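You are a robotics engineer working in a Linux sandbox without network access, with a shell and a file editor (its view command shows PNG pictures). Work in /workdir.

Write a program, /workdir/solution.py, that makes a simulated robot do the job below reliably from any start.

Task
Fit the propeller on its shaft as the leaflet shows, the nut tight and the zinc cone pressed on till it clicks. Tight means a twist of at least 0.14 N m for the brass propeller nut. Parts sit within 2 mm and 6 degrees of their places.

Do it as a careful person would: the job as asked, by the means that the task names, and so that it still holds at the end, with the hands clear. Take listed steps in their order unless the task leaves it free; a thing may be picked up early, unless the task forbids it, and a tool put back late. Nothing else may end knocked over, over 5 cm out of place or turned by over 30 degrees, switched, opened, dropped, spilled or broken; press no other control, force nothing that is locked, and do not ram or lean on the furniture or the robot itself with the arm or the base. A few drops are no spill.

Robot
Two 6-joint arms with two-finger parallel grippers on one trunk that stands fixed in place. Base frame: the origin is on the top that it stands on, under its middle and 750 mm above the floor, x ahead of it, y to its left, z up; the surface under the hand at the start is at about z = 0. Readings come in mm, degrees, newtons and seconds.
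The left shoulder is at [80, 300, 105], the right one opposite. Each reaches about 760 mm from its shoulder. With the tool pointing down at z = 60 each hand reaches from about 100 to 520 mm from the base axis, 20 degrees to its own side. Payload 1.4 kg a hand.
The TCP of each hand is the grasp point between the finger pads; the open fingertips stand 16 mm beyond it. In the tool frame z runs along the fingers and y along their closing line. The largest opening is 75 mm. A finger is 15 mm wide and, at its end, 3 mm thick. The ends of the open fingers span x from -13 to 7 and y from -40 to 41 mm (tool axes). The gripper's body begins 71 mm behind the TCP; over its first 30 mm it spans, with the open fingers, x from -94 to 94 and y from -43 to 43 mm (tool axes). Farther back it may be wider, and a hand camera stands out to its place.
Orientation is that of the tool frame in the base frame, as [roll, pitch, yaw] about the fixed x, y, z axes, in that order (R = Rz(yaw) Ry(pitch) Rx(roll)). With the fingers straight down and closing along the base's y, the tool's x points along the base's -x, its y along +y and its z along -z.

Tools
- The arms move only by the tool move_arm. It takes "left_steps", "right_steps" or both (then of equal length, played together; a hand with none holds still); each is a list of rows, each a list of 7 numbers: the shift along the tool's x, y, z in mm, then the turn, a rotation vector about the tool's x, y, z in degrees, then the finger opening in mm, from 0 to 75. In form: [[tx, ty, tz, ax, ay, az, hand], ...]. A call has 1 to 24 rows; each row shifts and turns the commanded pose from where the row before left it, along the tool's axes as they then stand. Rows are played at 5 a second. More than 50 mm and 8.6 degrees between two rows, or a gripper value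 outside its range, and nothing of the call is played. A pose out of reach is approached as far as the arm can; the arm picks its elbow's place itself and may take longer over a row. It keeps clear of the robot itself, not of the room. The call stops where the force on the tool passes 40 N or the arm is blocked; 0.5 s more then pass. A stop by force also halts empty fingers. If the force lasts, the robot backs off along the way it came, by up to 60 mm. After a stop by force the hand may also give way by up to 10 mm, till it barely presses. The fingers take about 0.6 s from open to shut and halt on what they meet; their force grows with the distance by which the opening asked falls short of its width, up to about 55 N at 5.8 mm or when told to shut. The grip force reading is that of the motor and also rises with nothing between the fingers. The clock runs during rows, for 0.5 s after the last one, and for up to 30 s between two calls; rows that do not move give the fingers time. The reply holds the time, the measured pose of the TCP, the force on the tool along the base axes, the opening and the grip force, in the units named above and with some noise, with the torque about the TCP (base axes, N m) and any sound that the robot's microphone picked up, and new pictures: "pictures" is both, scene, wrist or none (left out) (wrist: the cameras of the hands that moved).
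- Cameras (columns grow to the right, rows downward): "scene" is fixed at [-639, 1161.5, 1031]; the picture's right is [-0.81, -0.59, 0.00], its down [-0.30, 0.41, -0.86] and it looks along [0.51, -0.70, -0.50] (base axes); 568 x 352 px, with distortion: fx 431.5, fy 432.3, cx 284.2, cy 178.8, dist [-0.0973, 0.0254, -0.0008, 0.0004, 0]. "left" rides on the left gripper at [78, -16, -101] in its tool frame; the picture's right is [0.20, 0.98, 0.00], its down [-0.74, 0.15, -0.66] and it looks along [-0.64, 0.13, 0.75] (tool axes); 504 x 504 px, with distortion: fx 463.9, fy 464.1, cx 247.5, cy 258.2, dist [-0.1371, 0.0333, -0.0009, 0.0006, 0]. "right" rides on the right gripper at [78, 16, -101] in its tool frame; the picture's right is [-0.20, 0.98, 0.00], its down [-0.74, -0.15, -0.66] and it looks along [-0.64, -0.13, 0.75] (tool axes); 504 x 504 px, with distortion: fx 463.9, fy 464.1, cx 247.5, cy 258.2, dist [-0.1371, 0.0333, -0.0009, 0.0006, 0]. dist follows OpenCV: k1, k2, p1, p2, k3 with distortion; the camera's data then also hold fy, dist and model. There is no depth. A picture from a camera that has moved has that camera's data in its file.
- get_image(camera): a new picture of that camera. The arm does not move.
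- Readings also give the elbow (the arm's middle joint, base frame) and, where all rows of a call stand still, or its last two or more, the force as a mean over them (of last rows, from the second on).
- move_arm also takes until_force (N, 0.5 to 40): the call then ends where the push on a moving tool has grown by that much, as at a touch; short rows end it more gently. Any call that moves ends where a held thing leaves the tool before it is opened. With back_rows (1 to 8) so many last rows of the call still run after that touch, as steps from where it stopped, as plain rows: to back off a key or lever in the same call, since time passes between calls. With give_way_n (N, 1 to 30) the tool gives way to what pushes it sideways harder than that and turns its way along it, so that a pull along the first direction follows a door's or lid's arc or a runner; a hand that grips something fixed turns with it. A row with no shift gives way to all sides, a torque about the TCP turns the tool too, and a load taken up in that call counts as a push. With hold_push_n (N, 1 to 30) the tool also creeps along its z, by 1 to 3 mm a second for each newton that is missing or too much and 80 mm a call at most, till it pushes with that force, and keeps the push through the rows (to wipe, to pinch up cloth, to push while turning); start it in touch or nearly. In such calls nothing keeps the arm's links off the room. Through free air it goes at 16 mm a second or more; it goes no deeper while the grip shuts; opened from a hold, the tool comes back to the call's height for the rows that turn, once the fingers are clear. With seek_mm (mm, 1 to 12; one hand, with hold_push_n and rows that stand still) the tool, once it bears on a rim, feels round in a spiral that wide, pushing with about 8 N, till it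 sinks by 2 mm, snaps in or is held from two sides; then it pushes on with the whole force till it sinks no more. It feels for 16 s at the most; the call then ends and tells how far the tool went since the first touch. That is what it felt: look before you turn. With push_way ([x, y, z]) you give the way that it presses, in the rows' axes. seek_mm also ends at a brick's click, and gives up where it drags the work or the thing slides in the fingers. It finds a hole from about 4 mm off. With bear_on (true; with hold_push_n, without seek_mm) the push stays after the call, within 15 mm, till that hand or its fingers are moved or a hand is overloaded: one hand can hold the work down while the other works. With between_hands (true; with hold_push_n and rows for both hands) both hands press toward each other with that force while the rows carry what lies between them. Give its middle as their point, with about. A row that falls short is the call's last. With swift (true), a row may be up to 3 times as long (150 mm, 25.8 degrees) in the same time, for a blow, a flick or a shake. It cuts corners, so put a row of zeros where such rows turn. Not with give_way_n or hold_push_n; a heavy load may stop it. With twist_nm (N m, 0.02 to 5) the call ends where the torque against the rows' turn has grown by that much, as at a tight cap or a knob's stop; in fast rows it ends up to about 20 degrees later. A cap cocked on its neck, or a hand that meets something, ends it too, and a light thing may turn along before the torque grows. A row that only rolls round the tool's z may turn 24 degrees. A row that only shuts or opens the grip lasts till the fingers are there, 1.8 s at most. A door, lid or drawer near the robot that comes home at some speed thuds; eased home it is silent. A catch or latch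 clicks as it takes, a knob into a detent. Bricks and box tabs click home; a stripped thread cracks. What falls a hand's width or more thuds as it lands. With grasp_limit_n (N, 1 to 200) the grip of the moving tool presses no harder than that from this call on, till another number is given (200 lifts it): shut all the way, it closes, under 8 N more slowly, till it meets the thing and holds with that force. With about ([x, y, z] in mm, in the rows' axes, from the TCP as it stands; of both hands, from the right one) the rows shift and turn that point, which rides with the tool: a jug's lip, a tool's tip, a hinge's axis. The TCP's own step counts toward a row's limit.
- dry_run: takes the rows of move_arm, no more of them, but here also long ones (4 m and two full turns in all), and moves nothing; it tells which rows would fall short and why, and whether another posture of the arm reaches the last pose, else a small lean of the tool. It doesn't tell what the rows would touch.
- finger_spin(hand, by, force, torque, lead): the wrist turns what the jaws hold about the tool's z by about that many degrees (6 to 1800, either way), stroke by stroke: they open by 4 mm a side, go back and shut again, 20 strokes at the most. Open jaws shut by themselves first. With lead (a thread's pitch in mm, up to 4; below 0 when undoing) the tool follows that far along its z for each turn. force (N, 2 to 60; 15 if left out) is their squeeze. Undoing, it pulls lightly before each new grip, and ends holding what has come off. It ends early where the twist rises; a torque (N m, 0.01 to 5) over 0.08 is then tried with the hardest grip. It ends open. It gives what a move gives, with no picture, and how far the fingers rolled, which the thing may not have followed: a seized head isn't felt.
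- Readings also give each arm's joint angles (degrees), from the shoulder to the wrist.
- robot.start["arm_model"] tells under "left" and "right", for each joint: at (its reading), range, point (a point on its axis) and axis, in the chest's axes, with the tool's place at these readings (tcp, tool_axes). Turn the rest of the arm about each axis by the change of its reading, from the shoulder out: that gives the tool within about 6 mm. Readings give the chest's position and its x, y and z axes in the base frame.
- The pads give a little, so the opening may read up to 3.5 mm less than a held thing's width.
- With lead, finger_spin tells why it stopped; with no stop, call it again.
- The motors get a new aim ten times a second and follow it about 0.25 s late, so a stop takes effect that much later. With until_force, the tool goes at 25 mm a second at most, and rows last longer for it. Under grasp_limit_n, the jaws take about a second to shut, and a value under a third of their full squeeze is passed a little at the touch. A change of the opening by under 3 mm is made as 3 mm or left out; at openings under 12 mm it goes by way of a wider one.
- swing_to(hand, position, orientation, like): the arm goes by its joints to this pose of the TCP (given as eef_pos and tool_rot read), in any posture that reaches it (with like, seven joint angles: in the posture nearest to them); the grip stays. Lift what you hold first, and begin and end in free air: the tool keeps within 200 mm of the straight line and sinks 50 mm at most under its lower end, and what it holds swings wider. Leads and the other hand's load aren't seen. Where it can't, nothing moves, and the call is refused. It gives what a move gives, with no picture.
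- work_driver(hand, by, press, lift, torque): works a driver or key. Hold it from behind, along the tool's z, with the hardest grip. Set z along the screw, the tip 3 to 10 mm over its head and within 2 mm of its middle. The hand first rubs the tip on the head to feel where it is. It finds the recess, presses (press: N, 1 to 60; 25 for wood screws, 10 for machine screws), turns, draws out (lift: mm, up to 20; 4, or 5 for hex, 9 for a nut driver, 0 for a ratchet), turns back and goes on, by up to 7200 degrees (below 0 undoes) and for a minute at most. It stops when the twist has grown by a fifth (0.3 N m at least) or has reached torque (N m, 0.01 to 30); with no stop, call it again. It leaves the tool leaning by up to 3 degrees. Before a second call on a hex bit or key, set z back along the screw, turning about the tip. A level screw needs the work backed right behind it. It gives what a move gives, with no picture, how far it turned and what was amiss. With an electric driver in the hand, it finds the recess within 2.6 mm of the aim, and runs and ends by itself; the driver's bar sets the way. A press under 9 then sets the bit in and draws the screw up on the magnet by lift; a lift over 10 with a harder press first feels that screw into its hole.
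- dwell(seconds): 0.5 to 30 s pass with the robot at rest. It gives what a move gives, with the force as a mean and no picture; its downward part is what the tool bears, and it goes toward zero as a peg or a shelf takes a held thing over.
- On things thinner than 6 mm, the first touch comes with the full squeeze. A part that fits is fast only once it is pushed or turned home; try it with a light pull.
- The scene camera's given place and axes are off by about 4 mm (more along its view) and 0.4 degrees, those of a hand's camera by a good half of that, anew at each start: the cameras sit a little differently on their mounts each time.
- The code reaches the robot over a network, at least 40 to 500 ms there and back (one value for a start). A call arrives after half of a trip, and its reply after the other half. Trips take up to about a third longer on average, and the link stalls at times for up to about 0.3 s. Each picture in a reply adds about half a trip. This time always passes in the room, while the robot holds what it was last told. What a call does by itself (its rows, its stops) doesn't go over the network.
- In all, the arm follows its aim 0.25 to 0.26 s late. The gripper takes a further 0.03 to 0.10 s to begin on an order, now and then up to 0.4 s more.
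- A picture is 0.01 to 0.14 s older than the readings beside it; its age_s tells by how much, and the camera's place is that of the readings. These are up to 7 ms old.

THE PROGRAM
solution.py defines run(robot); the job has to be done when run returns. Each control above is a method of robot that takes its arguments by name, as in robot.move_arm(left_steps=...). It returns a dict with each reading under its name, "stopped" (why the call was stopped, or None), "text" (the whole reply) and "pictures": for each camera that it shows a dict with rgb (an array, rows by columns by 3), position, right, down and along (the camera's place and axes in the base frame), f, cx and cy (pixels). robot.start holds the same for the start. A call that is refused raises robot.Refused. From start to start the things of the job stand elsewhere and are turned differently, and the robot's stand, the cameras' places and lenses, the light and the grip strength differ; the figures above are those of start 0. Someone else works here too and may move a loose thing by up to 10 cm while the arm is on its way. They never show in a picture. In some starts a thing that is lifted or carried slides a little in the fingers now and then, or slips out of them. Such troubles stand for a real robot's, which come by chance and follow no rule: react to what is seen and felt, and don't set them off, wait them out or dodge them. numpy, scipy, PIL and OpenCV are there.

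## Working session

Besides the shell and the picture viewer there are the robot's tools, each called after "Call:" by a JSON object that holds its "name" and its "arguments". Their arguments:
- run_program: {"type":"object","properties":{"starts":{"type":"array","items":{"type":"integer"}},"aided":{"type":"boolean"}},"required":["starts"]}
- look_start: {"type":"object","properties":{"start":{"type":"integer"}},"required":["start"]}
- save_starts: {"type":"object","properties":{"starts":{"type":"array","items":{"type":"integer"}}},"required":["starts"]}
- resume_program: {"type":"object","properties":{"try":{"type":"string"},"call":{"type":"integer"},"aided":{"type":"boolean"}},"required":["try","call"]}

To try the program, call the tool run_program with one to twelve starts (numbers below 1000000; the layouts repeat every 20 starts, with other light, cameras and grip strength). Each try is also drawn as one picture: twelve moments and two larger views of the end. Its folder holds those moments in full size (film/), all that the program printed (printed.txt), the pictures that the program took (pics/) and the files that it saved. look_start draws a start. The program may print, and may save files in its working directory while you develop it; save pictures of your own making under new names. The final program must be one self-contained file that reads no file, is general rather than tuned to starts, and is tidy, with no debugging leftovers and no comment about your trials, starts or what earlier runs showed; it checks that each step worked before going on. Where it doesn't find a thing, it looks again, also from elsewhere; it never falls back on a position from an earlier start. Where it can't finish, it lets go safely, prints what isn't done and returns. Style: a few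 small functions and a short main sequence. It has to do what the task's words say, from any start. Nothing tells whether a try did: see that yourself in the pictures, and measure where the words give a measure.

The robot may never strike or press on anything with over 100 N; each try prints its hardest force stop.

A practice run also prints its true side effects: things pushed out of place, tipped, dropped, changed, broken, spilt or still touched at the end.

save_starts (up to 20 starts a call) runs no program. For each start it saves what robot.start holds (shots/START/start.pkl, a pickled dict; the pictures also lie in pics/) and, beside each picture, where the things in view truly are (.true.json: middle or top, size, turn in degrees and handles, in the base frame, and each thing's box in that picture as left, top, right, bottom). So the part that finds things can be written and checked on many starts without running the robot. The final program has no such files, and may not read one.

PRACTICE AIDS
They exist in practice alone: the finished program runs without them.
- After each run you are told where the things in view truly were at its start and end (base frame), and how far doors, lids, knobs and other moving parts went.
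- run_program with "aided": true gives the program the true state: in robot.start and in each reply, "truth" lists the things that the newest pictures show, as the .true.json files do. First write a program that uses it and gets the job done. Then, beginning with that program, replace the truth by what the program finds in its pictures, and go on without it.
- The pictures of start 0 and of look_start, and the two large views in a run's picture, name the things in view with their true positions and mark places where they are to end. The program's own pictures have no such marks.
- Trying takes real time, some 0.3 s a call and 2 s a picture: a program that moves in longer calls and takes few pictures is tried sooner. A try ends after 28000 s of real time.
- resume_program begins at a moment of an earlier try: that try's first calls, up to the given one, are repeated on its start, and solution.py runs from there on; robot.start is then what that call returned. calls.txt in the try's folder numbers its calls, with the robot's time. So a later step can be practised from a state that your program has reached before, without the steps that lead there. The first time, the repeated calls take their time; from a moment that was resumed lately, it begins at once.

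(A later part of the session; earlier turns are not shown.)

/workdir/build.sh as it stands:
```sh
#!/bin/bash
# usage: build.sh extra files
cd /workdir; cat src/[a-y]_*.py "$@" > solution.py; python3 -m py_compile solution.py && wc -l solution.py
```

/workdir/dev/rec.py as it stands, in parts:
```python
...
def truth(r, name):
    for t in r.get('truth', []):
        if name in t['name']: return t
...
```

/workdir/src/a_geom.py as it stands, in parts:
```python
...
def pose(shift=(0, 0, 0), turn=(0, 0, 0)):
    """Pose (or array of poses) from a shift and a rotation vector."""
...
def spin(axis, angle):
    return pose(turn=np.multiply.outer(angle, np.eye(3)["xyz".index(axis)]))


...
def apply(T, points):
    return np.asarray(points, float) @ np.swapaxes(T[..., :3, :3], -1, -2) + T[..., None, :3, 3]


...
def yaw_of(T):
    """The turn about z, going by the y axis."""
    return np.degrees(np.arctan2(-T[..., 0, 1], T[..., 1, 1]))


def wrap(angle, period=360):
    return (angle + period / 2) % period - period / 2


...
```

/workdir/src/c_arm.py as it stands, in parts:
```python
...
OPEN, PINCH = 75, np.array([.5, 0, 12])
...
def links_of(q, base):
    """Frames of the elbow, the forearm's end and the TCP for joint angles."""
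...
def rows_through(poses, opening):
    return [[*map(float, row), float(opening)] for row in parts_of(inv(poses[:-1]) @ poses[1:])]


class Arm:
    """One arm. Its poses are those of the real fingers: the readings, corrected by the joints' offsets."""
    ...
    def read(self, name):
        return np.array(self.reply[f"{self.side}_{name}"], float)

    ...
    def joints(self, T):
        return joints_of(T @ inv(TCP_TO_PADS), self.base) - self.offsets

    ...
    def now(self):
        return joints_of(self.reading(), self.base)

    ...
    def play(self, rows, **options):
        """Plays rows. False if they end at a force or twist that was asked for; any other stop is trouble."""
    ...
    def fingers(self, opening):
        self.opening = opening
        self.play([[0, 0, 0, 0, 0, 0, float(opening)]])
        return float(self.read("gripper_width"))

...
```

View /workdir/runs/066_start155/film.png

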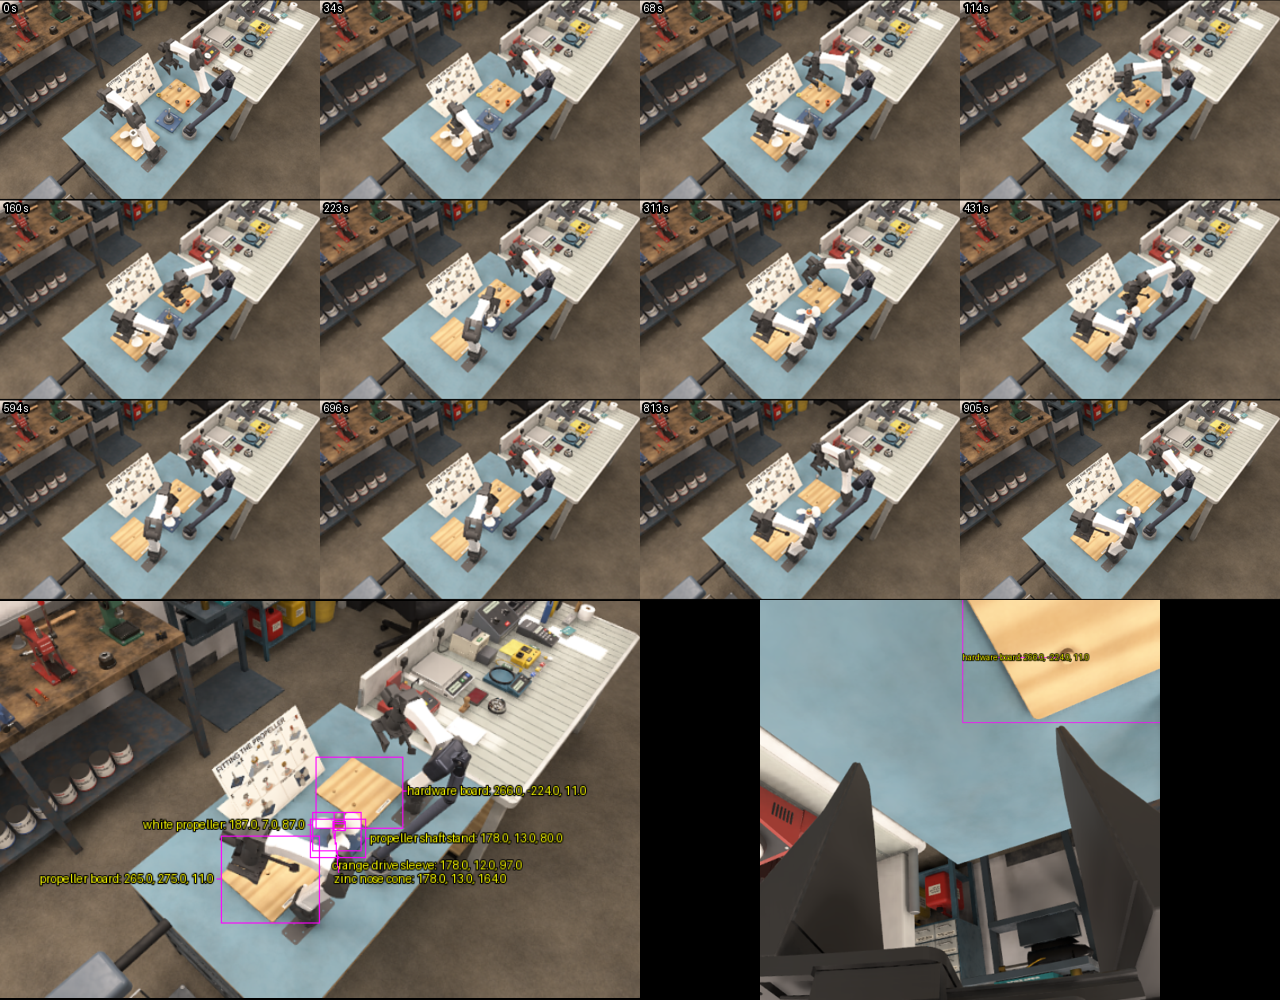

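Call:
{"name": "run_program", "arguments": {"starts": [160,161,162,163,164]}}

```text
start 160: the program ran to its end; ended at 699 s after 383 calls; force stops 0; side effects: none; picture: runs/067_start160/film.png
truly, at the start (base frame, mm): propeller shaft stand middle [287.0, 51.0, 80.0], turned -179.0 degrees; brass thrust washer middle [286.0, -121.0, 14.0], turned 174.0 degrees; white propeller middle [269.0, 270.0, 37.0], turned -90.0 degrees; orange drive sleeve middle [300.0, -331.0, 36.0], turned 62.0 degrees; steel spacer middle [378.0, -282.0, 13.0], turned -134.0 degrees; dark lock washer middle [235.0, -151.0, 18.0], turned -90.0 degrees; brass propeller nut middle [161.0, -173.0, 15.0], turned -61.0 degrees; zinc nose cone middle [369.0, -353.0, 21.0], turned 72.0 degrees; propeller board middle [266.0, 279.0, 11.0], turned -90.0 degrees; hardware board middle [265.0, -221.0, 11.0], turned -90.0 degrees; propeller leaflet middle [536.0, 49.0, 133.0], turned -88.0 degrees; used spark plug middle [210.0, -645.0, 45.0], turned -180.0 degrees; used spark plug middle [174.0, -645.0, 45.0], turned -180.0 degrees; spark plug block middle [174.0, -645.0, 15.0], turned -180.0 degrees
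truly, at the end (base frame, mm): propeller shaft stand middle [287.0, 51.0, 80.0], turned -179.0 degrees; white propeller middle [278.0, 57.0, 87.0], turned -177.0 degrees; orange drive sleeve middle [287.0, 51.0, 97.0], turned -178.0 degrees; steel spacer middle [287.0, 51.0, 128.0], turned -76.0 degrees; dark lock washer middle [287.0, 51.0, 133.0], turned -66.0 degrees; brass propeller nut middle [287.0, 51.0, 140.0], turned 108.0 degrees; zinc nose cone middle [287.0, 51.0, 164.0], turned 179.0 degrees; propeller board middle [265.0, 279.0, 11.0], turned -90.0 degrees; hardware board middle [265.0, -221.0, 11.0], turned -90.0 degrees; used spark plug middle [210.0, -645.0, 45.0], turned -180.0 degrees; used spark plug middle [174.0, -645.0, 45.0], turned -180.0 degrees; spark plug block middle [174.0, -645.0, 15.0], turned -180.0 degrees; propeller leaflet middle [536.0, 49.0, 133.0], turned -88.0 degrees
truly, parts that move: spark plug tester test key slides from 0 (shut) to 2 (open) mm: -0 at the start, -0 to -0 on the way, -0 at the end; plug tester hood turns from 0 (shut) to 100 (open) degrees: -0 at the start, -0 to -0 on the way, -0 at the end

start 161: the program ran to its end; ended at 982 s after 534 calls; force stops 0; side effects: none; picture: runs/067_start161/film.png
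truly, at the start (base frame, mm): propeller shaft stand middle [323.0, 145.0, 80.0], turned 7.0 degrees; brass thrust washer middle [399.0, -139.0, 14.0], turned 118.0 degrees; white propeller middle [375.0, 345.0, 37.0], turned -8.0 degrees; orange drive sleeve middle [443.0, -49.0, 36.0], turned -78.0 degrees; steel spacer middle [356.0, -218.0, 13.0], turned -125.0 degrees; dark lock washer middle [285.0, -55.0, 18.0], turned -90.0 degrees; brass propeller nut middle [179.0, -31.0, 12.0], turned -90.0 degrees; zinc nose cone middle [299.0, -224.0, 25.0], turned -43.0 degrees; propeller board middle [315.0, 375.0, 11.0], turned -90.0 degrees; hardware board middle [315.0, -125.0, 11.0], turned -90.0 degrees; propeller leaflet middle [585.0, 125.0, 133.0], turned -90.0 degrees; used spark plug middle [260.0, -545.0, 45.0], turned -180.0 degrees; used spark plug middle [224.0, -545.0, 45.0], turned -180.0 degrees; spark plug block middle [224.0, -545.0, 15.0], turned -180.0 degrees; plug tester hood middle [468.0, -650.0, 127.0], turned to -0.0 degrees (shut 0.0, open 100.0); spark plug tester middle [445.0, -650.0, 68.0], turned -90.0 degrees
truly, at the end (base frame, mm): propeller shaft stand middle [323.0, 145.0, 80.0], turned 7.0 degrees; white propeller middle [333.0, 140.0, 87.0], turned 6.0 degrees; orange drive sleeve middle [323.0, 145.0, 97.0], turned -84.0 degrees; steel spacer middle [324.0, 145.0, 128.0], turned -41.0 degrees; dark lock washer middle [324.0, 145.0, 133.0], turned -104.0 degrees; brass propeller nut middle [323.0, 145.0, 140.0], turned -71.0 degrees; zinc nose cone middle [323.0, 145.0, 164.0], turned 29.0 degrees; propeller board middle [315.0, 375.0, 11.0], turned -90.0 degrees; used spark plug middle [224.0, -545.0, 45.0], turned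 -180.0 degrees; used spark plug middle [260.0, -545.0, 45.0], turned -180.0 degrees; spark plug block middle [224.0, -545.0, 15.0], turned -180.0 degrees; hardware board middle [316.0, -124.0, 11.0], turned -90.0 degrees; spark plug tester test key middle [384.0, -672.0, 50.0], slid to -0.0 (shut 0.0, open 2.0); plug tester hood middle [468.0, -650.0, 127.0], turned to -0.0 degrees (shut 0.0, open 100.0); spark plug tester middle [445.0, -650.0, 68.0], turned -90.0 degrees; propeller leaflet middle [585.0, 125.0, 133.0], turned -90.0 degrees
truly, parts that move: plug tester hood turns from 0 (shut) to 100 (open) degrees: -0 at the start, -0 to -0 on the way, -0 at the end; spark plug tester test key slides from 0 (shut) to 2 (open) mm: -0 at the start, -0 to -0 on the way, -0 at the end
lock washer: stopped in row 4 (right hand): the held thing left the tool; the commanded pose is now the measured one
lock washer: stopped in row 4 (right hand): the held thing left the tool; the commanded pose is now the measured one
lock washer: the lock washer was not gripped
lock washer: stopped in row 5 (right hand): the held thing left the tool; the commanded pose is now the measured one
cone: stopped in row 5 (right hand): the held thing left the tool; the commanded pose is now the measured one

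start 162: the program ran to its end; ended at 855 s after 488 calls; force stops 0; side effects: none; picture: runs/067_start162/film.png
truly, at the start (base frame, mm): propeller shaft stand middle [203.0, -18.0, 80.0], turned -112.0 degrees; brass thrust washer middle [284.0, -173.0, 14.0], turned 11.0 degrees; white propeller middle [270.0, 219.0, 37.0], turned -90.0 degrees; orange drive sleeve middle [150.0, -169.0, 36.0], turned 59.0 degrees; steel spacer middle [254.0, -271.0, 13.0], turned 158.0 degrees; dark lock washer middle [232.0, -202.0, 18.0], turned -90.0 degrees; brass propeller nut middle [283.0, -353.0, 15.0], turned -128.0 degrees; zinc nose cone middle [319.0, -278.0, 25.0], turned -48.0 degrees; hardware board middle [262.0, -272.0, 11.0], turned -90.0 degrees; propeller board middle [266.0, 228.0, 11.0], turned -90.0 degrees; propeller leaflet middle [533.0, 62.0, 133.0], turned -92.0 degrees
truly, at the end (base frame, mm): propeller shaft stand middle [203.0, -19.0, 80.0], turned -112.0 degrees; white propeller middle [194.0, -25.0, 87.0], turned -109.0 degrees; orange drive sleeve middle [203.0, -19.0, 97.0], turned 71.0 degrees; steel spacer middle [203.0, -18.0, 128.0], turned -133.0 degrees; dark lock washer middle [203.0, -18.0, 133.0], turned -38.0 degrees; brass propeller nut middle [203.0, -19.0, 140.0], turned 47.0 degrees; zinc nose cone middle [203.0, -19.0, 164.0], turned 9.0 degrees; hardware board middle [262.0, -272.0, 11.0], turned -90.0 degrees; propeller board middle [268.0, 234.0, 11.0], turned -90.0 degrees
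propeller: stopped in row 6 (left hand): the held thing left the tool; the commanded pose is now the measured one

start 163: the program ran to its end; ended at 795 s after 453 calls; force stops 0; side effects: none; picture: runs/067_start163/film.png
truly, at the start (base frame, mm): propeller shaft stand middle [305.0, 35.0, 80.0], turned 16.0 degrees; brass thrust washer middle [219.0, -136.0, 14.0], turned -154.0 degrees; white propeller middle [319.0, 266.0, 37.0], turned -90.0 degrees; orange drive sleeve middle [496.0, -231.0, 16.0], turned -88.0 degrees; steel spacer middle [364.0, -152.0, 13.0], turned -158.0 degrees; dark lock washer middle [285.0, -155.0, 18.0], turned -90.0 degrees; brass propeller nut middle [402.0, -355.0, 11.0], turned 87.0 degrees; zinc nose cone middle [339.0, -227.0, 25.0], turned 172.0 degrees; propeller board middle [315.0, 275.0, 11.0], turned -90.0 degrees; hardware board middle [315.0, -225.0, 11.0], turned -90.0 degrees; propeller leaflet middle [576.0, 12.0, 133.0], turned -89.0 degrees; used spark plug middle [260.0, -645.0, 45.0], turned -180.0 degrees; used spark plug middle [224.0, -645.0, 45.0], turned -180.0 degrees; spark plug block middle [224.0, -645.0, 15.0], turned -180.0 degrees
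truly, at the end (base frame, mm): propeller shaft stand middle [305.0, 36.0, 80.0], turned 16.0 degrees; white propeller middle [316.0, 32.0, 87.0], turned 15.0 degrees; orange drive sleeve middle [305.0, 36.0, 97.0], turned -76.0 degrees; steel spacer middle [306.0, 36.0, 128.0], turned -175.0 degrees; dark lock washer middle [306.0, 36.0, 133.0], turned -74.0 degrees; brass propeller nut middle [305.0, 36.0, 140.0], turned -89.0 degrees; zinc nose cone middle [305.0, 36.0, 164.0], turned -154.0 degrees; propeller board middle [315.0, 275.0, 11.0], turned -90.0 degrees; hardware board middle [315.0, -225.0, 11.0], turned -90.0 degrees; spark plug block middle [224.0, -645.0, 15.0], turned -180.0 degrees
truly, parts that move: plug tester hood turns from 0 (shut) to 100 (open) degrees: -0 at the start, -0 to -0 on the way, -0 at the end
thrust washer: the thrust washer was not gripped
spacer: the spacer is not where it was

start 164: the program ran to its end; ended at 835 s after 414 calls; force stops 0; side effects: none; picture: runs/067_start164/film.png
truly, at the start (base frame, mm): propeller shaft stand middle [323.0, 34.0, 80.0], turned 95.0 degrees; brass thrust washer middle [454.0, -242.0, 10.0], turned 166.0 degrees; white propeller middle [319.0, 266.0, 37.0], turned -90.0 degrees; orange drive sleeve middle [198.0, -115.0, 36.0], turned -140.0 degrees; brass propeller nut middle [424.0, -335.0, 15.0], turned 106.0 degrees; zinc nose cone middle [410.0, -163.0, 25.0], turned -93.0 degrees; propeller board middle [315.0, 275.0, 11.0], turned -90.0 degrees; hardware board middle [315.0, -225.0, 11.0], turned -90.0 degrees; propeller leaflet middle [588.0, 50.0, 133.0], turned -89.0 degrees; used spark plug middle [260.0, -645.0, 45.0], turned -180.0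 degrees; used spark plug middle [224.0, -645.0, 45.0], turned -180.0 degrees; spark plug block middle [224.0, -645.0, 15.0], turned -180.0 degrees
truly, at the end (base frame, mm): propeller shaft stand middle [323.0, 34.0, 80.0], turned 95.0 degrees; white propeller middle [329.0, 43.0, 87.0], turned 95.0 degrees; orange drive sleeve middle [323.0, 34.0, 97.0], turned -177.0 degrees; steel spacer middle [323.0, 34.0, 128.0], turned -156.0 degrees; dark lock washer middle [323.0, 35.0, 133.0], turned -71.0 degrees; brass propeller nut middle [323.0, 34.0, 140.0], turned -81.0 degrees; zinc nose cone middle [323.0, 34.0, 164.0], turned -65.0 degrees; propeller board middle [314.0, 275.0, 11.0], turned -90.0 degrees; hardware board middle [315.0, -225.0, 11.0], turned -90.0 degrees; used spark plug middle [224.0, -645.0, 45.0], turned -180.0 degrees; used spark plug middle [260.0, -645.0, 45.0], turned -180.0 degrees; spark plug block middle [224.0, -645.0, 15.0], turned -180.0 degrees
truly, parts that move: plug tester hood turns from 0 (shut) to 100 (open) degrees: -0 at the start, -0 to -0 on the way, -0 at the end; spark plug tester test key slides from 0 (shut) to 2 (open) mm: -0 at the start, -0 to -0 on the way, -0 at the end
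spacer: the spacer is not where it was
```

```bash
cd /workdir; cmp solution.py dev/final_066.py && echo same; ls runs/067_start160; grep -i 'twist\|snap\|click' runs/067_start160/calls.txt | tail -5 | cut -c1-260; tail -3 runs/067_start160/calls.txt | cut -c1-260
```

```text
same
calls.txt
film
film.png
pics
printed.txt
solution.py
381 694.9 s move_arm
382 695.7 s move_arm
383 699.0 s move_arm
```

Call:
{"name": "run_program", "arguments": {"starts": [165,166,167,168,169]}}

```text
start 165: the program ran to its end; ended at 869 s after 520 calls; force stops 0; side effects: none; picture: runs/068_start165/film.png
truly, at the start (base frame, mm): propeller shaft stand middle [211.0, 52.0, 80.0], turned -69.0 degrees; brass thrust washer middle [422.0, -108.0, 14.0], turned 165.0 degrees; white propeller middle [330.0, 303.0, 37.0], turned -90.0 degrees; orange drive sleeve middle [351.0, -166.0, 36.0], turned 16.0 degrees; steel spacer middle [226.0, -112.0, 13.0], turned -166.0 degrees; dark lock washer middle [296.0, -118.0, 18.0], turned -90.0 degrees; brass propeller nut middle [358.0, -289.0, 15.0], turned -12.0 degrees; zinc nose cone middle [417.0, -284.0, 25.0], turned 10.0 degrees; propeller board middle [327.0, 312.0, 11.0], turned -90.0 degrees; hardware board middle [326.0, -188.0, 11.0], turned -90.0 degrees; propeller leaflet middle [590.0, 60.0, 133.0], turned -89.0 degrees; used spark plug middle [260.0, -595.0, 45.0], turned -180.0 degrees; used spark plug middle [224.0, -595.0, 45.0], turned -180.0 degrees; spark plug block middle [224.0, -595.0, 15.0], turned -180.0 degrees; spark plug tester middle [445.0, -700.0, 68.0], turned -90.0 degrees
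truly, at the end (base frame, mm): propeller shaft stand middle [211.0, 52.0, 80.0], turned -69.0 degrees; white propeller middle [209.0, 42.0, 87.0], turned -68.0 degrees; orange drive sleeve middle [211.0, 52.0, 97.0], turned 113.0 degrees; steel spacer middle [212.0, 52.0, 128.0], turned -159.0 degrees; dark lock washer middle [212.0, 52.0, 133.0], turned -69.0 degrees; brass propeller nut middle [211.0, 52.0, 140.0], turned 171.0 degrees; zinc nose cone middle [211.0, 52.0, 164.0], turned 90.0 degrees; propeller board middle [326.0, 312.0, 11.0], turned -90.0 degrees; hardware board middle [326.0, -187.0, 11.0], turned -90.0 degrees; used spark plug middle [224.0, -595.0, 45.0], turned -180.0 degrees; used spark plug middle [260.0, -595.0, 45.0], turned -180.0 degrees; spark plug block middle [224.0, -595.0, 15.0], turned -180.0 degrees; spark plug tester test key middle [384.0, -722.0, 50.0], slid to -0.0 (shut 0.0, open 2.0); plug tester hood middle [468.0, -700.0, 127.0], turned to -0.0 degrees (shut 0.0, open 100.0)
truly, parts that move: plug tester hood turns from 0 (shut) to 100 (open) degrees: -0 at the start, -0 to -0 on the way, -0 at the end; spark plug tester test key slides from 0 (shut) to 2 (open) mm: -0 at the start, -0 to -0 on the way, -0 at the end
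lock washer: stopped in row 4 (right hand): the held thing left the tool; the commanded pose is now the measured one
cone: stopped in row 5 (right hand): the held thing left the tool; the commanded pose is now the measured one

start 166: the program ran to its end; ended at 908 s after 524 calls; force stops 0; side effects: none; picture: runs/068_start166/film.png
truly, at the start (base frame, mm): propeller shaft stand middle [168.0, 109.0, 80.0], turned 173.0 degrees; brass thrust washer middle [357.0, -164.0, 14.0], turned -43.0 degrees; white propeller middle [269.0, 366.0, 37.0], turned -90.0 degrees; orange drive sleeve middle [394.0, 24.0, 16.0], turned 54.0 degrees; steel spacer middle [287.0, -65.0, 13.0], turned -4.0 degrees; dark lock washer middle [235.0, -55.0, 18.0], turned -90.0 degrees; brass propeller nut middle [145.0, -94.0, 15.0], turned 81.0 degrees; propeller board middle [265.0, 375.0, 11.0], turned -90.0 degrees; propeller leaflet middle [535.0, 125.0, 133.0], turned -90.0 degrees; hardware board middle [265.0, -125.0, 11.0], turned -90.0 degrees; spark plug tester middle [395.0, -650.0, 68.0], turned -90.0 degrees
truly, at the end (base frame, mm): propeller shaft stand middle [168.0, 109.0, 80.0], turned 173.0 degrees; white propeller middle [160.0, 116.0, 87.0], turned 172.0 degrees; orange drive sleeve middle [168.0, 109.0, 97.0], turned -9.0 degrees; steel spacer middle [168.0, 109.0, 128.0], turned 24.0 degrees; dark lock washer middle [168.0, 108.0, 133.0], turned -75.0 degrees; brass propeller nut middle [168.0, 109.0, 140.0], turned -126.0 degrees; zinc nose cone middle [168.0, 109.0, 164.0], turned 151.0 degrees; propeller board middle [264.0, 375.0, 11.0], turned -90.0 degrees; used spark plug middle [210.0, -545.0, 45.0], turned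 -180.0 degrees; used spark plug middle [174.0, -545.0, 45.0], turned -180.0 degrees; spark plug block middle [174.0, -545.0, 15.0], turned -180.0 degrees; hardware board middle [265.0, -125.0, 11.0], turned -90.0 degrees; plug tester hood middle [418.0, -650.0, 127.0], turned to -0.0 degrees (shut 0.0, open 100.0); spark plug tester test key middle [334.0, -672.0, 50.0], slid to -0.0 (shut 0.0, open 2.0); spark plug tester middle [395.0, -650.0, 68.0], turned -90.0 degrees; propeller leaflet middle [535.0, 125.0, 133.0], turned -90.0 degrees
truly, parts that move: plug tester hood turns from 0 (shut) to 100 (open) degrees: -0 at the start, -0 to -0 on the way, -0 at the end; spark plug tester test key slides from 0 (shut) to 2 (open) mm: -0 at the start, -0 to -0 on the way, -0 at the end

start 167: the program ran to its end; ended at 920 s after 513 calls; force stops 0; side effects: none; picture: runs/068_start167/film.png
truly, at the start (base frame, mm): propeller shaft stand middle [303.0, 86.0, 80.0], turned 161.0 degrees; brass thrust washer middle [452.0, -199.0, 11.0], turned -143.0 degrees; white propeller middle [319.0, 316.0, 37.0], turned -90.0 degrees; orange drive sleeve middle [214.0, -143.0, 36.0], turned -121.0 degrees; steel spacer middle [430.0, -288.0, 13.0], turned 0.0 degrees; dark lock washer middle [285.0, -105.0, 18.0], turned -90.0 degrees; brass propeller nut middle [301.0, -292.0, 15.0], turned 10.0 degrees; zinc nose cone middle [205.0, -70.0, 25.0], turned 128.0 degrees; propeller board middle [315.0, 325.0, 11.0], turned -90.0 degrees; hardware board middle [315.0, -175.0, 11.0], turned -90.0 degrees; propeller leaflet middle [582.0, 77.0, 133.0], turned -88.0 degrees; used spark plug middle [260.0, -595.0, 45.0], turned -180.0 degrees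; used spark plug middle [224.0, -595.0, 45.0], turned -180.0 degrees; spark plug block middle [224.0, -595.0, 15.0], turned -180.0 degrees; plug tester hood middle [468.0, -700.0, 127.0], turned to -0.0 degrees (shut 0.0, open 100.0); spark plug tester middle [445.0, -700.0, 68.0], turned -90.0 degrees
truly, at the end (base frame, mm): propeller shaft stand middle [303.0, 86.0, 80.0], turned 161.0 degrees; white propeller middle [297.0, 95.0, 87.0], turned 162.0 degrees; orange drive sleeve middle [303.0, 87.0, 97.0], turned 161.0 degrees; steel spacer middle [304.0, 87.0, 128.0], turned 57.0 degrees; dark lock washer middle [303.0, 86.0, 133.0], turned -79.0 degrees; brass propeller nut middle [303.0, 86.0, 140.0], turned 172.0 degrees; zinc nose cone middle [303.0, 86.0, 164.0], turned 132.0 degrees; propeller board middle [314.0, 325.0, 11.0], turned -90.0 degrees; hardware board middle [315.0, -175.0, 11.0], turned -90.0 degrees; used spark plug middle [224.0, -595.0, 45.0], turned -180.0 degrees; used spark plug middle [260.0, -595.0, 45.0], turned -180.0 degrees; spark plug block middle [224.0, -595.0, 15.0], turned -180.0 degrees; spark plug tester test key middle [384.0, -722.0, 50.0], slid to -0.0 (shut 0.0, open 2.0); plug tester hood middle [468.0, -700.0, 127.0], turned to -0.0 degrees (shut 0.0, open 100.0); spark plug tester middle [445.0, -700.0, 68.0], turned -90.0 degrees
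truly, parts that move: plug tester hood turns from 0 (shut) to 100 (open) degrees: -0 at the start, -0 to -0 on the way, -0 at the end; spark plug tester test key slides from 0 (shut) to 2 (open) mm: -0 at the start, -0 to -0 on the way, -0 at the end
propeller: stopped in row 5 (left hand): the held thing left the tool; the commanded pose is now the measured one
sleeve: it is not down on its seat
sleeve: it is not down on its seat

start 168: the program ran to its end; ended at 920 s after 438 calls; force stops 0; side effects: none; picture: runs/068_start168/film.png
truly, at the start (base frame, mm): propeller shaft stand middle [319.0, 45.0, 80.0], turned -10.0 degrees; brass thrust washer middle [358.0, -126.0, 14.0], turned -143.0 degrees; white propeller middle [319.0, 266.0, 37.0], turned -90.0 degrees; orange drive sleeve middle [482.0, -380.0, 18.0], turned -163.0 degrees; steel spacer middle [331.0, -218.0, 13.0], turned -164.0 degrees; dark lock washer middle [285.0, -155.0, 18.0], turned -90.0 degrees; brass propeller nut middle [208.0, -158.0, 15.0], turned 120.0 degrees; zinc nose cone middle [456.0, -136.0, 21.0], turned -122.0 degrees; propeller board middle [315.0, 275.0, 11.0], turned -90.0 degrees; hardware board middle [315.0, -225.0, 11.0], turned -90.0 degrees; propeller leaflet middle [585.0, 25.0, 133.0], turned -90.0 degrees; used spark plug middle [260.0, -645.0, 45.0], turned -180.0 degrees; used spark plug middle [224.0, -645.0, 45.0], turned -180.0 degrees; spark plug block middle [224.0, -645.0, 15.0], turned -180.0 degrees
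truly, at the end (base frame, mm): propeller shaft stand middle [319.0, 45.0, 80.0], turned -10.0 degrees; white propeller middle [326.0, 37.0, 87.0], turned -9.0 degrees; orange drive sleeve middle [319.0, 45.0, 98.0], turned 171.0 degrees; steel spacer middle [319.0, 45.0, 128.0], turned -129.0 degrees; dark lock washer middle [319.0, 45.0, 133.0], turned -70.0 degrees; brass propeller nut middle [319.0, 45.0, 141.0], turned 172.0 degrees; zinc nose cone middle [319.0, 45.0, 164.0], turned -91.0 degrees; propeller board middle [314.0, 275.0, 11.0], turned -90.0 degrees; hardware board middle [315.0, -225.0, 11.0], turned -90.0 degrees; used spark plug middle [260.0, -645.0, 45.0], turned -180.0 degrees; spark plug block middle [224.0, -645.0, 15.0], turned -180.0 degrees
truly, parts that move: plug tester hood turns from 0 (shut) to 100 (open) degrees: -0 at the start, -0 to -0 on the way, -0 at the end; spark plug tester test key slides from 0 (shut) to 2 (open) mm: -0 at the start, -0 to -0 on the way, -0 at the end

start 169: the program ran to its end; ended at 977 s after 523 calls; force stops 0; side effects: none; picture: runs/068_start169/film.png
truly, at the start (base frame, mm): propeller shaft stand middle [173.0, -76.0, 80.0], turned -79.0 degrees; brass thrust washer middle [365.0, -406.0, 14.0], turned -141.0 degrees; white propeller middle [280.0, 164.0, 37.0], turned -91.0 degrees; orange drive sleeve middle [399.0, -326.0, 36.0], turned 104.0 degrees; steel spacer middle [332.0, -338.0, 13.0], turned 23.0 degrees; dark lock washer middle [242.0, -257.0, 18.0], turned -91.0 degrees; brass propeller nut middle [390.0, -204.0, 13.0], turned -41.0 degrees; zinc nose cone middle [309.0, -485.0, 14.0], turned -61.0 degrees; hardware board middle [271.0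, -327.0, 11.0], turned -91.0 degrees; propeller board middle [276.0, 173.0, 11.0], turned -91.0 degrees; propeller leaflet middle [535.0, -75.0, 133.0], turned -90.0 degrees
truly, at the end (base frame, mm): propeller shaft stand middle [173.0, -76.0, 80.0], turned -79.0 degrees; white propeller middle [168.0, -86.0, 87.0], turned -79.0 degrees; orange drive sleeve middle [173.0, -76.0, 97.0], turned -169.0 degrees; steel spacer middle [172.0, -76.0, 128.0], turned 99.0 degrees; dark lock washer middle [172.0, -76.0, 133.0], turned -78.0 degrees; brass propeller nut middle [173.0, -76.0, 140.0], turned 59.0 degrees; zinc nose cone middle [173.0, -76.0, 164.0], turned -85.0 degrees; hardware board middle [271.0, -327.0, 11.0], turned -91.0 degrees; propeller board middle [276.0, 173.0, 11.0], turned -91.0 degrees; used spark plug middle [210.0, -745.0, 45.0], turned -180.0 degrees; used spark plug middle [174.0, -745.0, 45.0], turned -180.0 degrees; spark plug block middle [174.0, -745.0, 15.0], turned -180.0 degrees; propeller leaflet middle [535.0, -75.0, 133.0], turned -90.0 degrees
truly, parts that move: plug tester hood turns from 0 (shut) to 100 (open) degrees: -0 at the start, -0 to -0 on the way, -0 at the end; spark plug tester test key slides from 0 (shut) to 2 (open) mm: -0 at the start, -0 to -0 on the way, -0 at the end
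```

```bash
cd /workdir; tail -75 runs/068_start168/calls.txt | awk '{printf "%s:%s ", $1, $2} END {print ""}'; ls runs/068_start168/pics | grep png | tail -16; cat dev/pv.py; for r in 044_start120 044_start121 044_start122 044_start123 044_start124 045_start125 045_start126 045_start127 045_start128 045_start129 048_start135 048_start136 048_start137 048_start138 048_start139 061_start152 061_start154 064_start2 064_start14; do echo $r; grep '   stroke ' runs/$r/log.txt | tail -3 | cut -c1-150; done 2>/dev/null | head -80
```

```text
364:778.2 365:779.3 366:781.0 367:782.4 368:786.9 369:788.2 370:792.7 371:793.8 372:795.1 373:799.6 374:801.0 375:805.5 376:806.6 377:808.1 378:810.4 379:811.7 380:812.8 381:814.0 382:815.8 383:817.1 384:818.3 385:819.7 386:820.8 387:821.9 388:823.4 389:824.9 390:828.2 391:831.1 392:832.3 393:835.3 394:836.4 395:842.3 396:844.4 397:845.5 398:847.8 399:848.9 400:850.7 401:852.9 402:854.9 403:856.0 404:858.3 405:860.1 406:862.3 407:863.6 408:865.4 409:867.3 410:868.4 411:871.0 412:873.1 413:874.2 414:876.2 415:877.3 416:879.2 417:880.6 418:882.5 419:883.6 420:887.0 421:888.2 422:889.3 423:890.8 424:891.9 425:893.4 426:895.1 427:896.8 428:898.6 429:900.4 430:903.8 431:906.5 432:909.4 433:910.5 434:911.9 435:913.8 436:915.3 437:916.4 438:920.2 
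390_left.png
413_left.png
429_left.png
436_left.png
441_right.png
443_right.png
446_right.png
448_right.png
452_right.png
460_right.png
463_right.png
465_right.png
469_right.png
472_right.png
474_right.png
488_right.png
import glob,cv2,numpy as np,sys
run,a,n=sys.argv[1],int(sys.argv[2]),int(sys.argv[3]); step=int(sys.argv[4]) if len(sys.argv)>4 else 1
F=sorted([f for f in glob.glob(f'/workdir/runs/{run}/pics/*.png') if 'scene' not in f],key=lambda f:int(f.split('/')[-1].split('_')[0]))
F=[f for f in F if int(f.split('/')[-1].split('_')[0])>=a][::step][:n]; ims=[]
for f in F:
    im=cv2.resize(np.ascontiguousarray(cv2.imread(f)[::-1,::-1][60:]),(300,264),interpolation=cv2.INTER_AREA); cv2.putText(im,f.split('/')[-1][:-4],(3,13),0,.45,(0,255,255),1); ims.append(im)
ims+=[0*ims[0]]*(-len(ims)%5)
cv2.imwrite('/workdir/pics/m.png',np.vstack([np.hstack(ims[k:k+5]) for k in range(0,len(ims),5)]))
044_start120
   stroke 17 w 24.0 turned 119 False M [-19.   7.  19.] F [-1.3  2.   0.1] true [  0.   0. 135.] tilt 0 yaw 13.0
   stroke 18 w 24.0 turned 14 True M [-1. -8. -5.] F [-0.4  1.3  0.2] true [  0.   0. 135.] tilt 0 yaw -1.0
   stroke 19 w 24.0 turned 1 True M [-15.   0. -10.] F [ 0.1  2.7 -0.1] true [  0.   0. 135.] tilt 0 yaw 0.0
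044_start121
   stroke 19 w 24.0 turned 120 False M [ -6. -11.  17.] F [-2.2  1.5 -0.5] true [  0.   0. 134.] tilt 0 yaw -28.0
   stroke 20 w 24.0 turned 43 True M [  3.  22. -12.] F [0.4 0.6 0.4] true [  0.   0. 134.] tilt 0 yaw -71.0
   stroke 21 w 24.0 turned 4 True M [  1.  -5. -16.] F [-1.2  1.2  0.3] true [  0.   0. 134.] tilt 0 yaw -75.0
044_start122
   stroke 39 w 24.0 turned 59 False M [-16. -13.  16.] F [-1.4 -1.5  0.7] true [  0.   0. 134.] tilt 0 yaw 95.0
   stroke 40 w 24.0 turned 39 True M [  4.   5. -13.] F [-0.1 -0.1  2.3] true [  0.   0. 134.] tilt 0 yaw 56.0
   stroke 41 w 24.0 turned 10 True M [13. -1. -4.] F [-0.3  1.   0.8] true [  0.   0. 134.] tilt 0 yaw 47.0
044_start123
   stroke 19 w 24.1 turned 120 False M [-18. -23.  19.] F [-3.  -1.5  2.3] true [  0.   0. 134.] tilt 0 yaw -63.0
   stroke 20 w 24.1 turned 14 True M [ 9. -2. -4.] F [-2.2 -1.2 -2.3] true [  0.   0. 134.] tilt 0 yaw -76.0
   stroke 21 w 24.1 turned 11 True M [ 22.   0. -10.] F [-1.7 -1.6 -1.1] true [  0.   0. 134.] tilt 0 yaw -87.0
044_start124
   stroke 19 w 24.1 turned 120 False M [-11.   4.  16.] F [-1.9 -1.2 -0.3] true [  0.   0. 134.] tilt 0 yaw -43.0
   stroke 20 w 24.1 turned 30 True M [  6. -14.  -6.] F [-1.4  2.5  0. ] true [  0.   0. 134.] tilt 0 yaw -73.0
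   stroke 21 w 24.1 turned 6 True M [  5. -11. -16.] F [-0.5  2.4 -0.4] true [  0.   0. 134.] tilt 0 yaw -78.0
045_start125
   stroke 39 w 24.1 turned 60 False M [-20.  12.   9.] F [0.3 0.8 0.8] true [  0.   0. 134.] tilt 0 yaw -143.0
   stroke 40 w 24.1 turned 39 True M [  0.  -9. -13.] F [ 0.1 -0.8  0.9] true [  0.   0. 134.] tilt 0 yaw 178.0
   stroke 41 w 24.1 turned 5 True M [  3.  -7. -10.] F [ 0.7 -1.2  0.7] true [  0.   0. 134.] tilt 0 yaw 173.0
045_start126
   stroke 39 w 24.1 turned 60 False M [ 26. -21.  26.] F [-1.8 -2.7  0.2] true [  0.   0. 134.] tilt 0 yaw -87.0
   stroke 40 w 24.1 turned 30 True M [  1.  -3. -12.] F [ 0.4  0.7 -0.3] true [  0.   0. 134.] tilt 0 yaw -116.0
   stroke 41 w 24.1 turned 12 True M [ 7. -8. -6.] F [ 0.4 -1.3  0.5] true [  0.   0. 134.] tilt 0 yaw -129.0
045_start127
   stroke 19 w 24.0 turned 119 False M [26. 41. 18.] F [ 0.1 -0.7 -1.2] true [  0.   0. 134.] tilt 0 yaw -158.0
   stroke 20 w 24.0 turned 25 True M [13. -5.  3.] F [ 0.1 -0.6 -0.5] true [  0.   0. 134.] tilt 0 yaw 177.0
   stroke 21 w 24.0 turned 6 True M [  3. -16. -18.] F [-0.9  0.9  0.4] true [  0.   0. 134.] tilt 0 yaw 170.0
045_start128
   stroke 19 w 24.1 turned 120 False M [  7. -27.  20.] F [-2.5  1.9  1.9] true [  0.   0. 134.] tilt 0 yaw -42.0
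   stroke 20 w 24.1 turned 46 True M [ 9. -2.  0.] F [ 0.6  0.6 -0.1] true [  0.   0. 134.] tilt 0 yaw -87.0
   stroke 21 w 24.1 turned 7 True M [ 22.  18. -17.] F [ 0.3 -0.2 -1.1] true [  0.   0. 134.] tilt 0 yaw -94.0
045_start129
   stroke 39 w 24.0 turned 59 False M [-23.  16.  16.] F [0.3 0.8 3.6] true [  0.   0. 134.] tilt 0 yaw 96.0
   stroke 40 w 24.0 turned 41 True M [8. 5. 1.] F [ 0.  -0.3  1.8] true [  0.   0. 134.] tilt 0 yaw 55.0
   stroke 41 w 24.0 turned 4 True M [  1.   0. -14.] F [0.2 1.5 1.5] true [  0.   0. 134.] tilt 0 yaw 51.0
048_start135
   stroke 39 w 24.0 turned 59 False M [25.  4. 20.] F [-1.9 -0.1  1.1] true [  0.   0. 134.] tilt 0 yaw 23.0
   stroke 40 w 24.0 turned 25 True M [ 6.  0. -9.] F [ 0.1 -1.   0.3] true [  0.   0. 134.] tilt 0 yaw -2.0
   stroke 41 w 24.0 turned 3 True M [ 17.  -9. -18.] F [ 0.4 -2.6  0.3] true [  0.   0. 134.] tilt 0 yaw -5.0
048_start136
   stroke 19 w 23.9 turned 120 False M [13. -6. 15.] F [-1.5  1.4  0.3] true [  0.   0. 134.] tilt 0 yaw -41.0
   stroke 20 w 24.2 turned 27 True M [ 3. -8. -5.] F [-0.2  0.4 -1.8] true [  0.   0. 134.] tilt 0 yaw -68.0
   stroke 21 w 23.9 turned 5 True M [-11.   2. -25.] F [-0.1  2.5 -0.3] true [  0.   0. 134.] tilt 0 yaw -73.0
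048_start137
   stroke 39 w 24.0 turned 60 False M [-32.   2.  20.] F [-1.8  0.1  3.6] true [  0.   0. 134.] tilt 0 yaw 158.0
   stroke 40 w 24.0 turned 42 True M [  5. -10.  -6.] F [-0.6  0.5  0.9] true [  0.   0. 134.] tilt 0 yaw 116.0
   stroke 41 w 24.0 turned 14 True M [ 6. -2. -9.] F [-0.6  0.3  0.4] true [  0.   0. 134.] tilt 0 yaw 102.0
048_start138
   stroke 19 w 24.0 turned 120 False M [ 6. 19. 12.] F [ 0.8 -0.5  0.1] true [  0.   0. 134.] tilt 0 yaw 75.0
   stroke 20 w 24.0 turned 30 True M [ -1. -22. -10.] F [-1.2  1.7  0.7] true [  0.   0. 134.] tilt 0 yaw 45.0
   stroke 21 w 24.1 turned 6 True M [  0. -17. -20.] F [-1.2  1.  -0.4] true [  0.   0. 134.] tilt 0 yaw 39.0
048_start139
   stroke 39 w 24.0 turned 59 False M [-29.  13.  13.] F [-0.7 -1.6  0.6] true [  0.   0. 134.] tilt 0 yaw -146.0
   stroke 40 w 24.0 turned 37 True M [  1.  -3. -10.] F [-1.2  0.  -0.5] true [  0.   0. 134.] tilt 0 yaw 177.0
   stroke 41 w 24.0 turned 10 True M [ -1.   8. -11.] F [0.1 2.6 1.2] true [  0.   0. 134.] tilt 0 yaw 167.0
061_start152
   stroke 39 w 24.0 turned 60 False M [ -2. -14.  19.] F [-0.7  0.4 -0.8] true [  0.   0. 134.] tilt 0 yaw 90.0
   stroke 40 w 24.0 turned 21 True M [13. -7. -6.] F [-0.1  0.1  0.1] true [  0.   0. 134.] tilt 0 yaw 69.0
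   stroke 41 w 24.0 turned 6 True M [  6.  -2. -21.] F [ 0.7  1.5 -0.1] true [  0.   0. 134.] tilt 0 yaw 64.0
061_start154
   stroke 19 w 24.0 turned 119 False M [-31.  15.  19.] F [-1.2  0.8  5. ] true [  0.   0. 134.] tilt 0 yaw -70.0
   stroke 20 w 24.1 turned 17 True M [ 3. -2. -6.] F [-2.1 -1.6 -0.5] true [  0.   0. 134.] tilt 0 yaw -88.0
   stroke 21 w 24.0 turned 4 True M [  8.   1. -15.] F [-2.  -0.9  0.9] true [  0.   0. 134.] tilt 0 yaw -92.0
064_start2
   stroke 39 w 24.0 turned 60 False M [ 7.  7. 20.] F [-2.  -2.3  1.6] true [  0.   0. 134.] tilt 0 yaw 95.0
   stroke 40 w 24.0 turned 57 True M [ 1. -5. -7.] F [-1.7  0.8  2. ] true [  0.   0. 134.] tilt 0 yaw 38.0
   stroke 41 w 24.0 turned 2 True M [ 6.  3. -3.] F [0.2 1.5 2.1] true [  0.   0. 134.] tilt 0 yaw 36.0
064_start14
   stroke 19 w 24.0 turned 119 False M [-41.  22.   7.] F [-0.6  0.9  3.4] true [  0.   0. 134.] tilt 180 yaw 169.0
   stroke 20 w 24.0 turned 65 True M [  1.   2. -12.] F [ 0.3 -0.6 -0.3] true [  0.   0. 134.] tilt 180 yaw 104.0
   stroke 21 w 24.0 turned 4 True M [  8.   1. -16.] F [-2.8 -0.5 -0.3] true [  0.   0. 134.] tilt 180 yaw 100.0
```

```bash
cd /workdir; python3 - <<'E'
L=[l.split() for l in open('/workdir/runs/068_start168/calls.txt') if l[0].isdigit()]
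t=[float(l[1]) for l in L]; d=[round(b-a,1) for a,b in zip(t,t[1:])]
print([(L[i+1][0],x) for i,x in enumerate(d) if 240<i<390 and x>3.9])
E
cat > dev/x_probe.py <<'E'


def run(robot):
    global find_mount, colour_cast
    find_mount = colour_cast = lambda *a: None
    robot.start = dict(robot.start); robot.start['pictures'] = {'left': {'rgb': 0}, 'right': {'rgb': 0}}
    arm = Arm(robot, 'left'); arm.opening = 0
    print('width', arm.read('gripper_width'), arm.pose()[:3, 3])
    foot = apply(arm.pose(), [PINCH])[0]
    def nut():
        arm.play([[0] * 7], pictures='wrist'); t = truth(arm.reply, 'propeller nut'); return t and (t['centre'], t['yaw'])
    print('nut', nut())
    for limit in (.2, .3, .4, .6):
        s, start = np.linspace(0, 1, 25)[1:], yaw_of(arm.pose())
        path = arm.joints(pose(foot) @ spin('z', -20 * s) @ pose(-foot) @ arm.pose())
        free = arm.play(rows_through(links_of(np.vstack([arm.now(), path]), arm.base)[2], 0), twist_nm=limit)
        print('limit', limit, 'stopped', not free, 'hand turned %.1f' % wrap(start - yaw_of(arm.pose())), 'M', arm.reply['left_ft_torque'], 'nut', nut())
    arm.fingers(54)
E
./build.sh dev/rec.py dev/x_probe.py
```

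```text
[('286', 4.5), ('289', 4.4), ('291', 4.5), ('294', 4.5), ('296', 4.5), ('299', 4.6), ('301', 4.6), ('305', 4.5), ('307', 4.5), ('310', 4.7), ('312', 4.6), ('315', 4.5), ('317', 4.5), ('320', 4.4), ('322', 4.5), ('326', 4.5), ('328', 4.5), ('331', 4.5), ('333', 4.5), ('336', 4.6), ('338', 4.5), ('341', 4.5), ('343', 4.5), ('347', 4.5), ('349', 4.6), ('352', 4.5), ('354', 4.5), ('357', 4.6), ('359', 4.5), ('362', 4.5), ('364', 4.5), ('368', 4.5), ('370', 4.5), ('373', 4.5), ('375', 4.5)]
1782 solution.py
```

Call:
{"name": "resume_program", "arguments": {"try": "068_start168", "call": 384, "aided": true}}

```text
start 168: the program ran to its end; ended at 833 s after 10 calls; force stops 0; side effects: none; picture: runs/069_start168/film.png
truly, at the start (base frame, mm): propeller shaft stand middle [319.0, 45.0, 80.0], turned -10.0 degrees; brass thrust washer middle [358.0, -126.0, 14.0], turned -143.0 degrees; white propeller middle [319.0, 266.0, 37.0], turned -90.0 degrees; orange drive sleeve middle [482.0, -380.0, 18.0], turned -163.0 degrees; steel spacer middle [331.0, -218.0, 13.0], turned -164.0 degrees; dark lock washer middle [285.0, -155.0, 18.0], turned -90.0 degrees; brass propeller nut middle [208.0, -158.0, 15.0], turned 120.0 degrees; zinc nose cone middle [456.0, -136.0, 21.0], turned -122.0 degrees; propeller board middle [315.0, 275.0, 11.0], turned -90.0 degrees; hardware board middle [315.0, -225.0, 11.0], turned -90.0 degrees; propeller leaflet middle [585.0, 25.0, 133.0], turned -90.0 degrees; used spark plug middle [260.0, -645.0, 45.0], turned -180.0 degrees; used spark plug middle [224.0, -645.0, 45.0], turned -180.0 degrees; spark plug block middle [224.0, -645.0, 15.0], turned -180.0 degrees
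truly, at the end (base frame, mm): propeller shaft stand middle [319.0, 45.0, 80.0], turned -10.0 degrees; white propeller middle [326.0, 37.0, 87.0], turned -9.0 degrees; orange drive sleeve middle [319.0, 45.0, 98.0], turned 171.0 degrees; steel spacer middle [319.0, 45.0, 128.0], turned -129.0 degrees; dark lock washer middle [319.0, 45.0, 133.0], turned -70.0 degrees; brass propeller nut middle [319.0, 45.0, 141.0], turned 171.0 degrees; zinc nose cone middle [456.0, -136.0, 21.0], turned -122.0 degrees; hardware board middle [315.0, -225.0, 11.0], turned -90.0 degrees; propeller leaflet middle [585.0, 25.0, 133.0], turned -90.0 degrees; propeller board middle [314.0, 275.0, 11.0], turned -90.0 degrees; used spark plug middle [260.0, -645.0, 45.0], turned -180.0 degrees; spark plug block middle [224.0, -645.0, 15.0], turned -180.0 degrees
truly, parts that move: plug tester hood turns from 0 (shut) to 100 (open) degrees: -0 at the start, -0 to -0 on the way, -0 at the end; spark plug tester test key slides from 0 (shut) to 2 (open) mm: -0 at the start, -0 to -0 on the way, -0 at the end
width 24.1 [312.9  51.7 149.8]
nut ([319.0, 45.0, 141.0], 172.0)
limit 0.2 stopped True hand turned 0.4 M [0.09, 0.0, 0.02] nut ([319.0, 45.0, 141.0], 171.0)
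limit 0.3 stopped True hand turned -0.2 M [0.15, -0.06, 0.08] nut ([319.0, 45.0, 141.0], 171.0)
limit 0.4 stopped True hand turned -0.0 M [0.12, -0.02, 0.04] nut ([319.0, 45.0, 141.0], 171.0)
limit 0.6 stopped True hand turned 0.3 M [0.3, -0.18, 0.12] nut ([319.0, 45.0, 141.0], 171.0)
```

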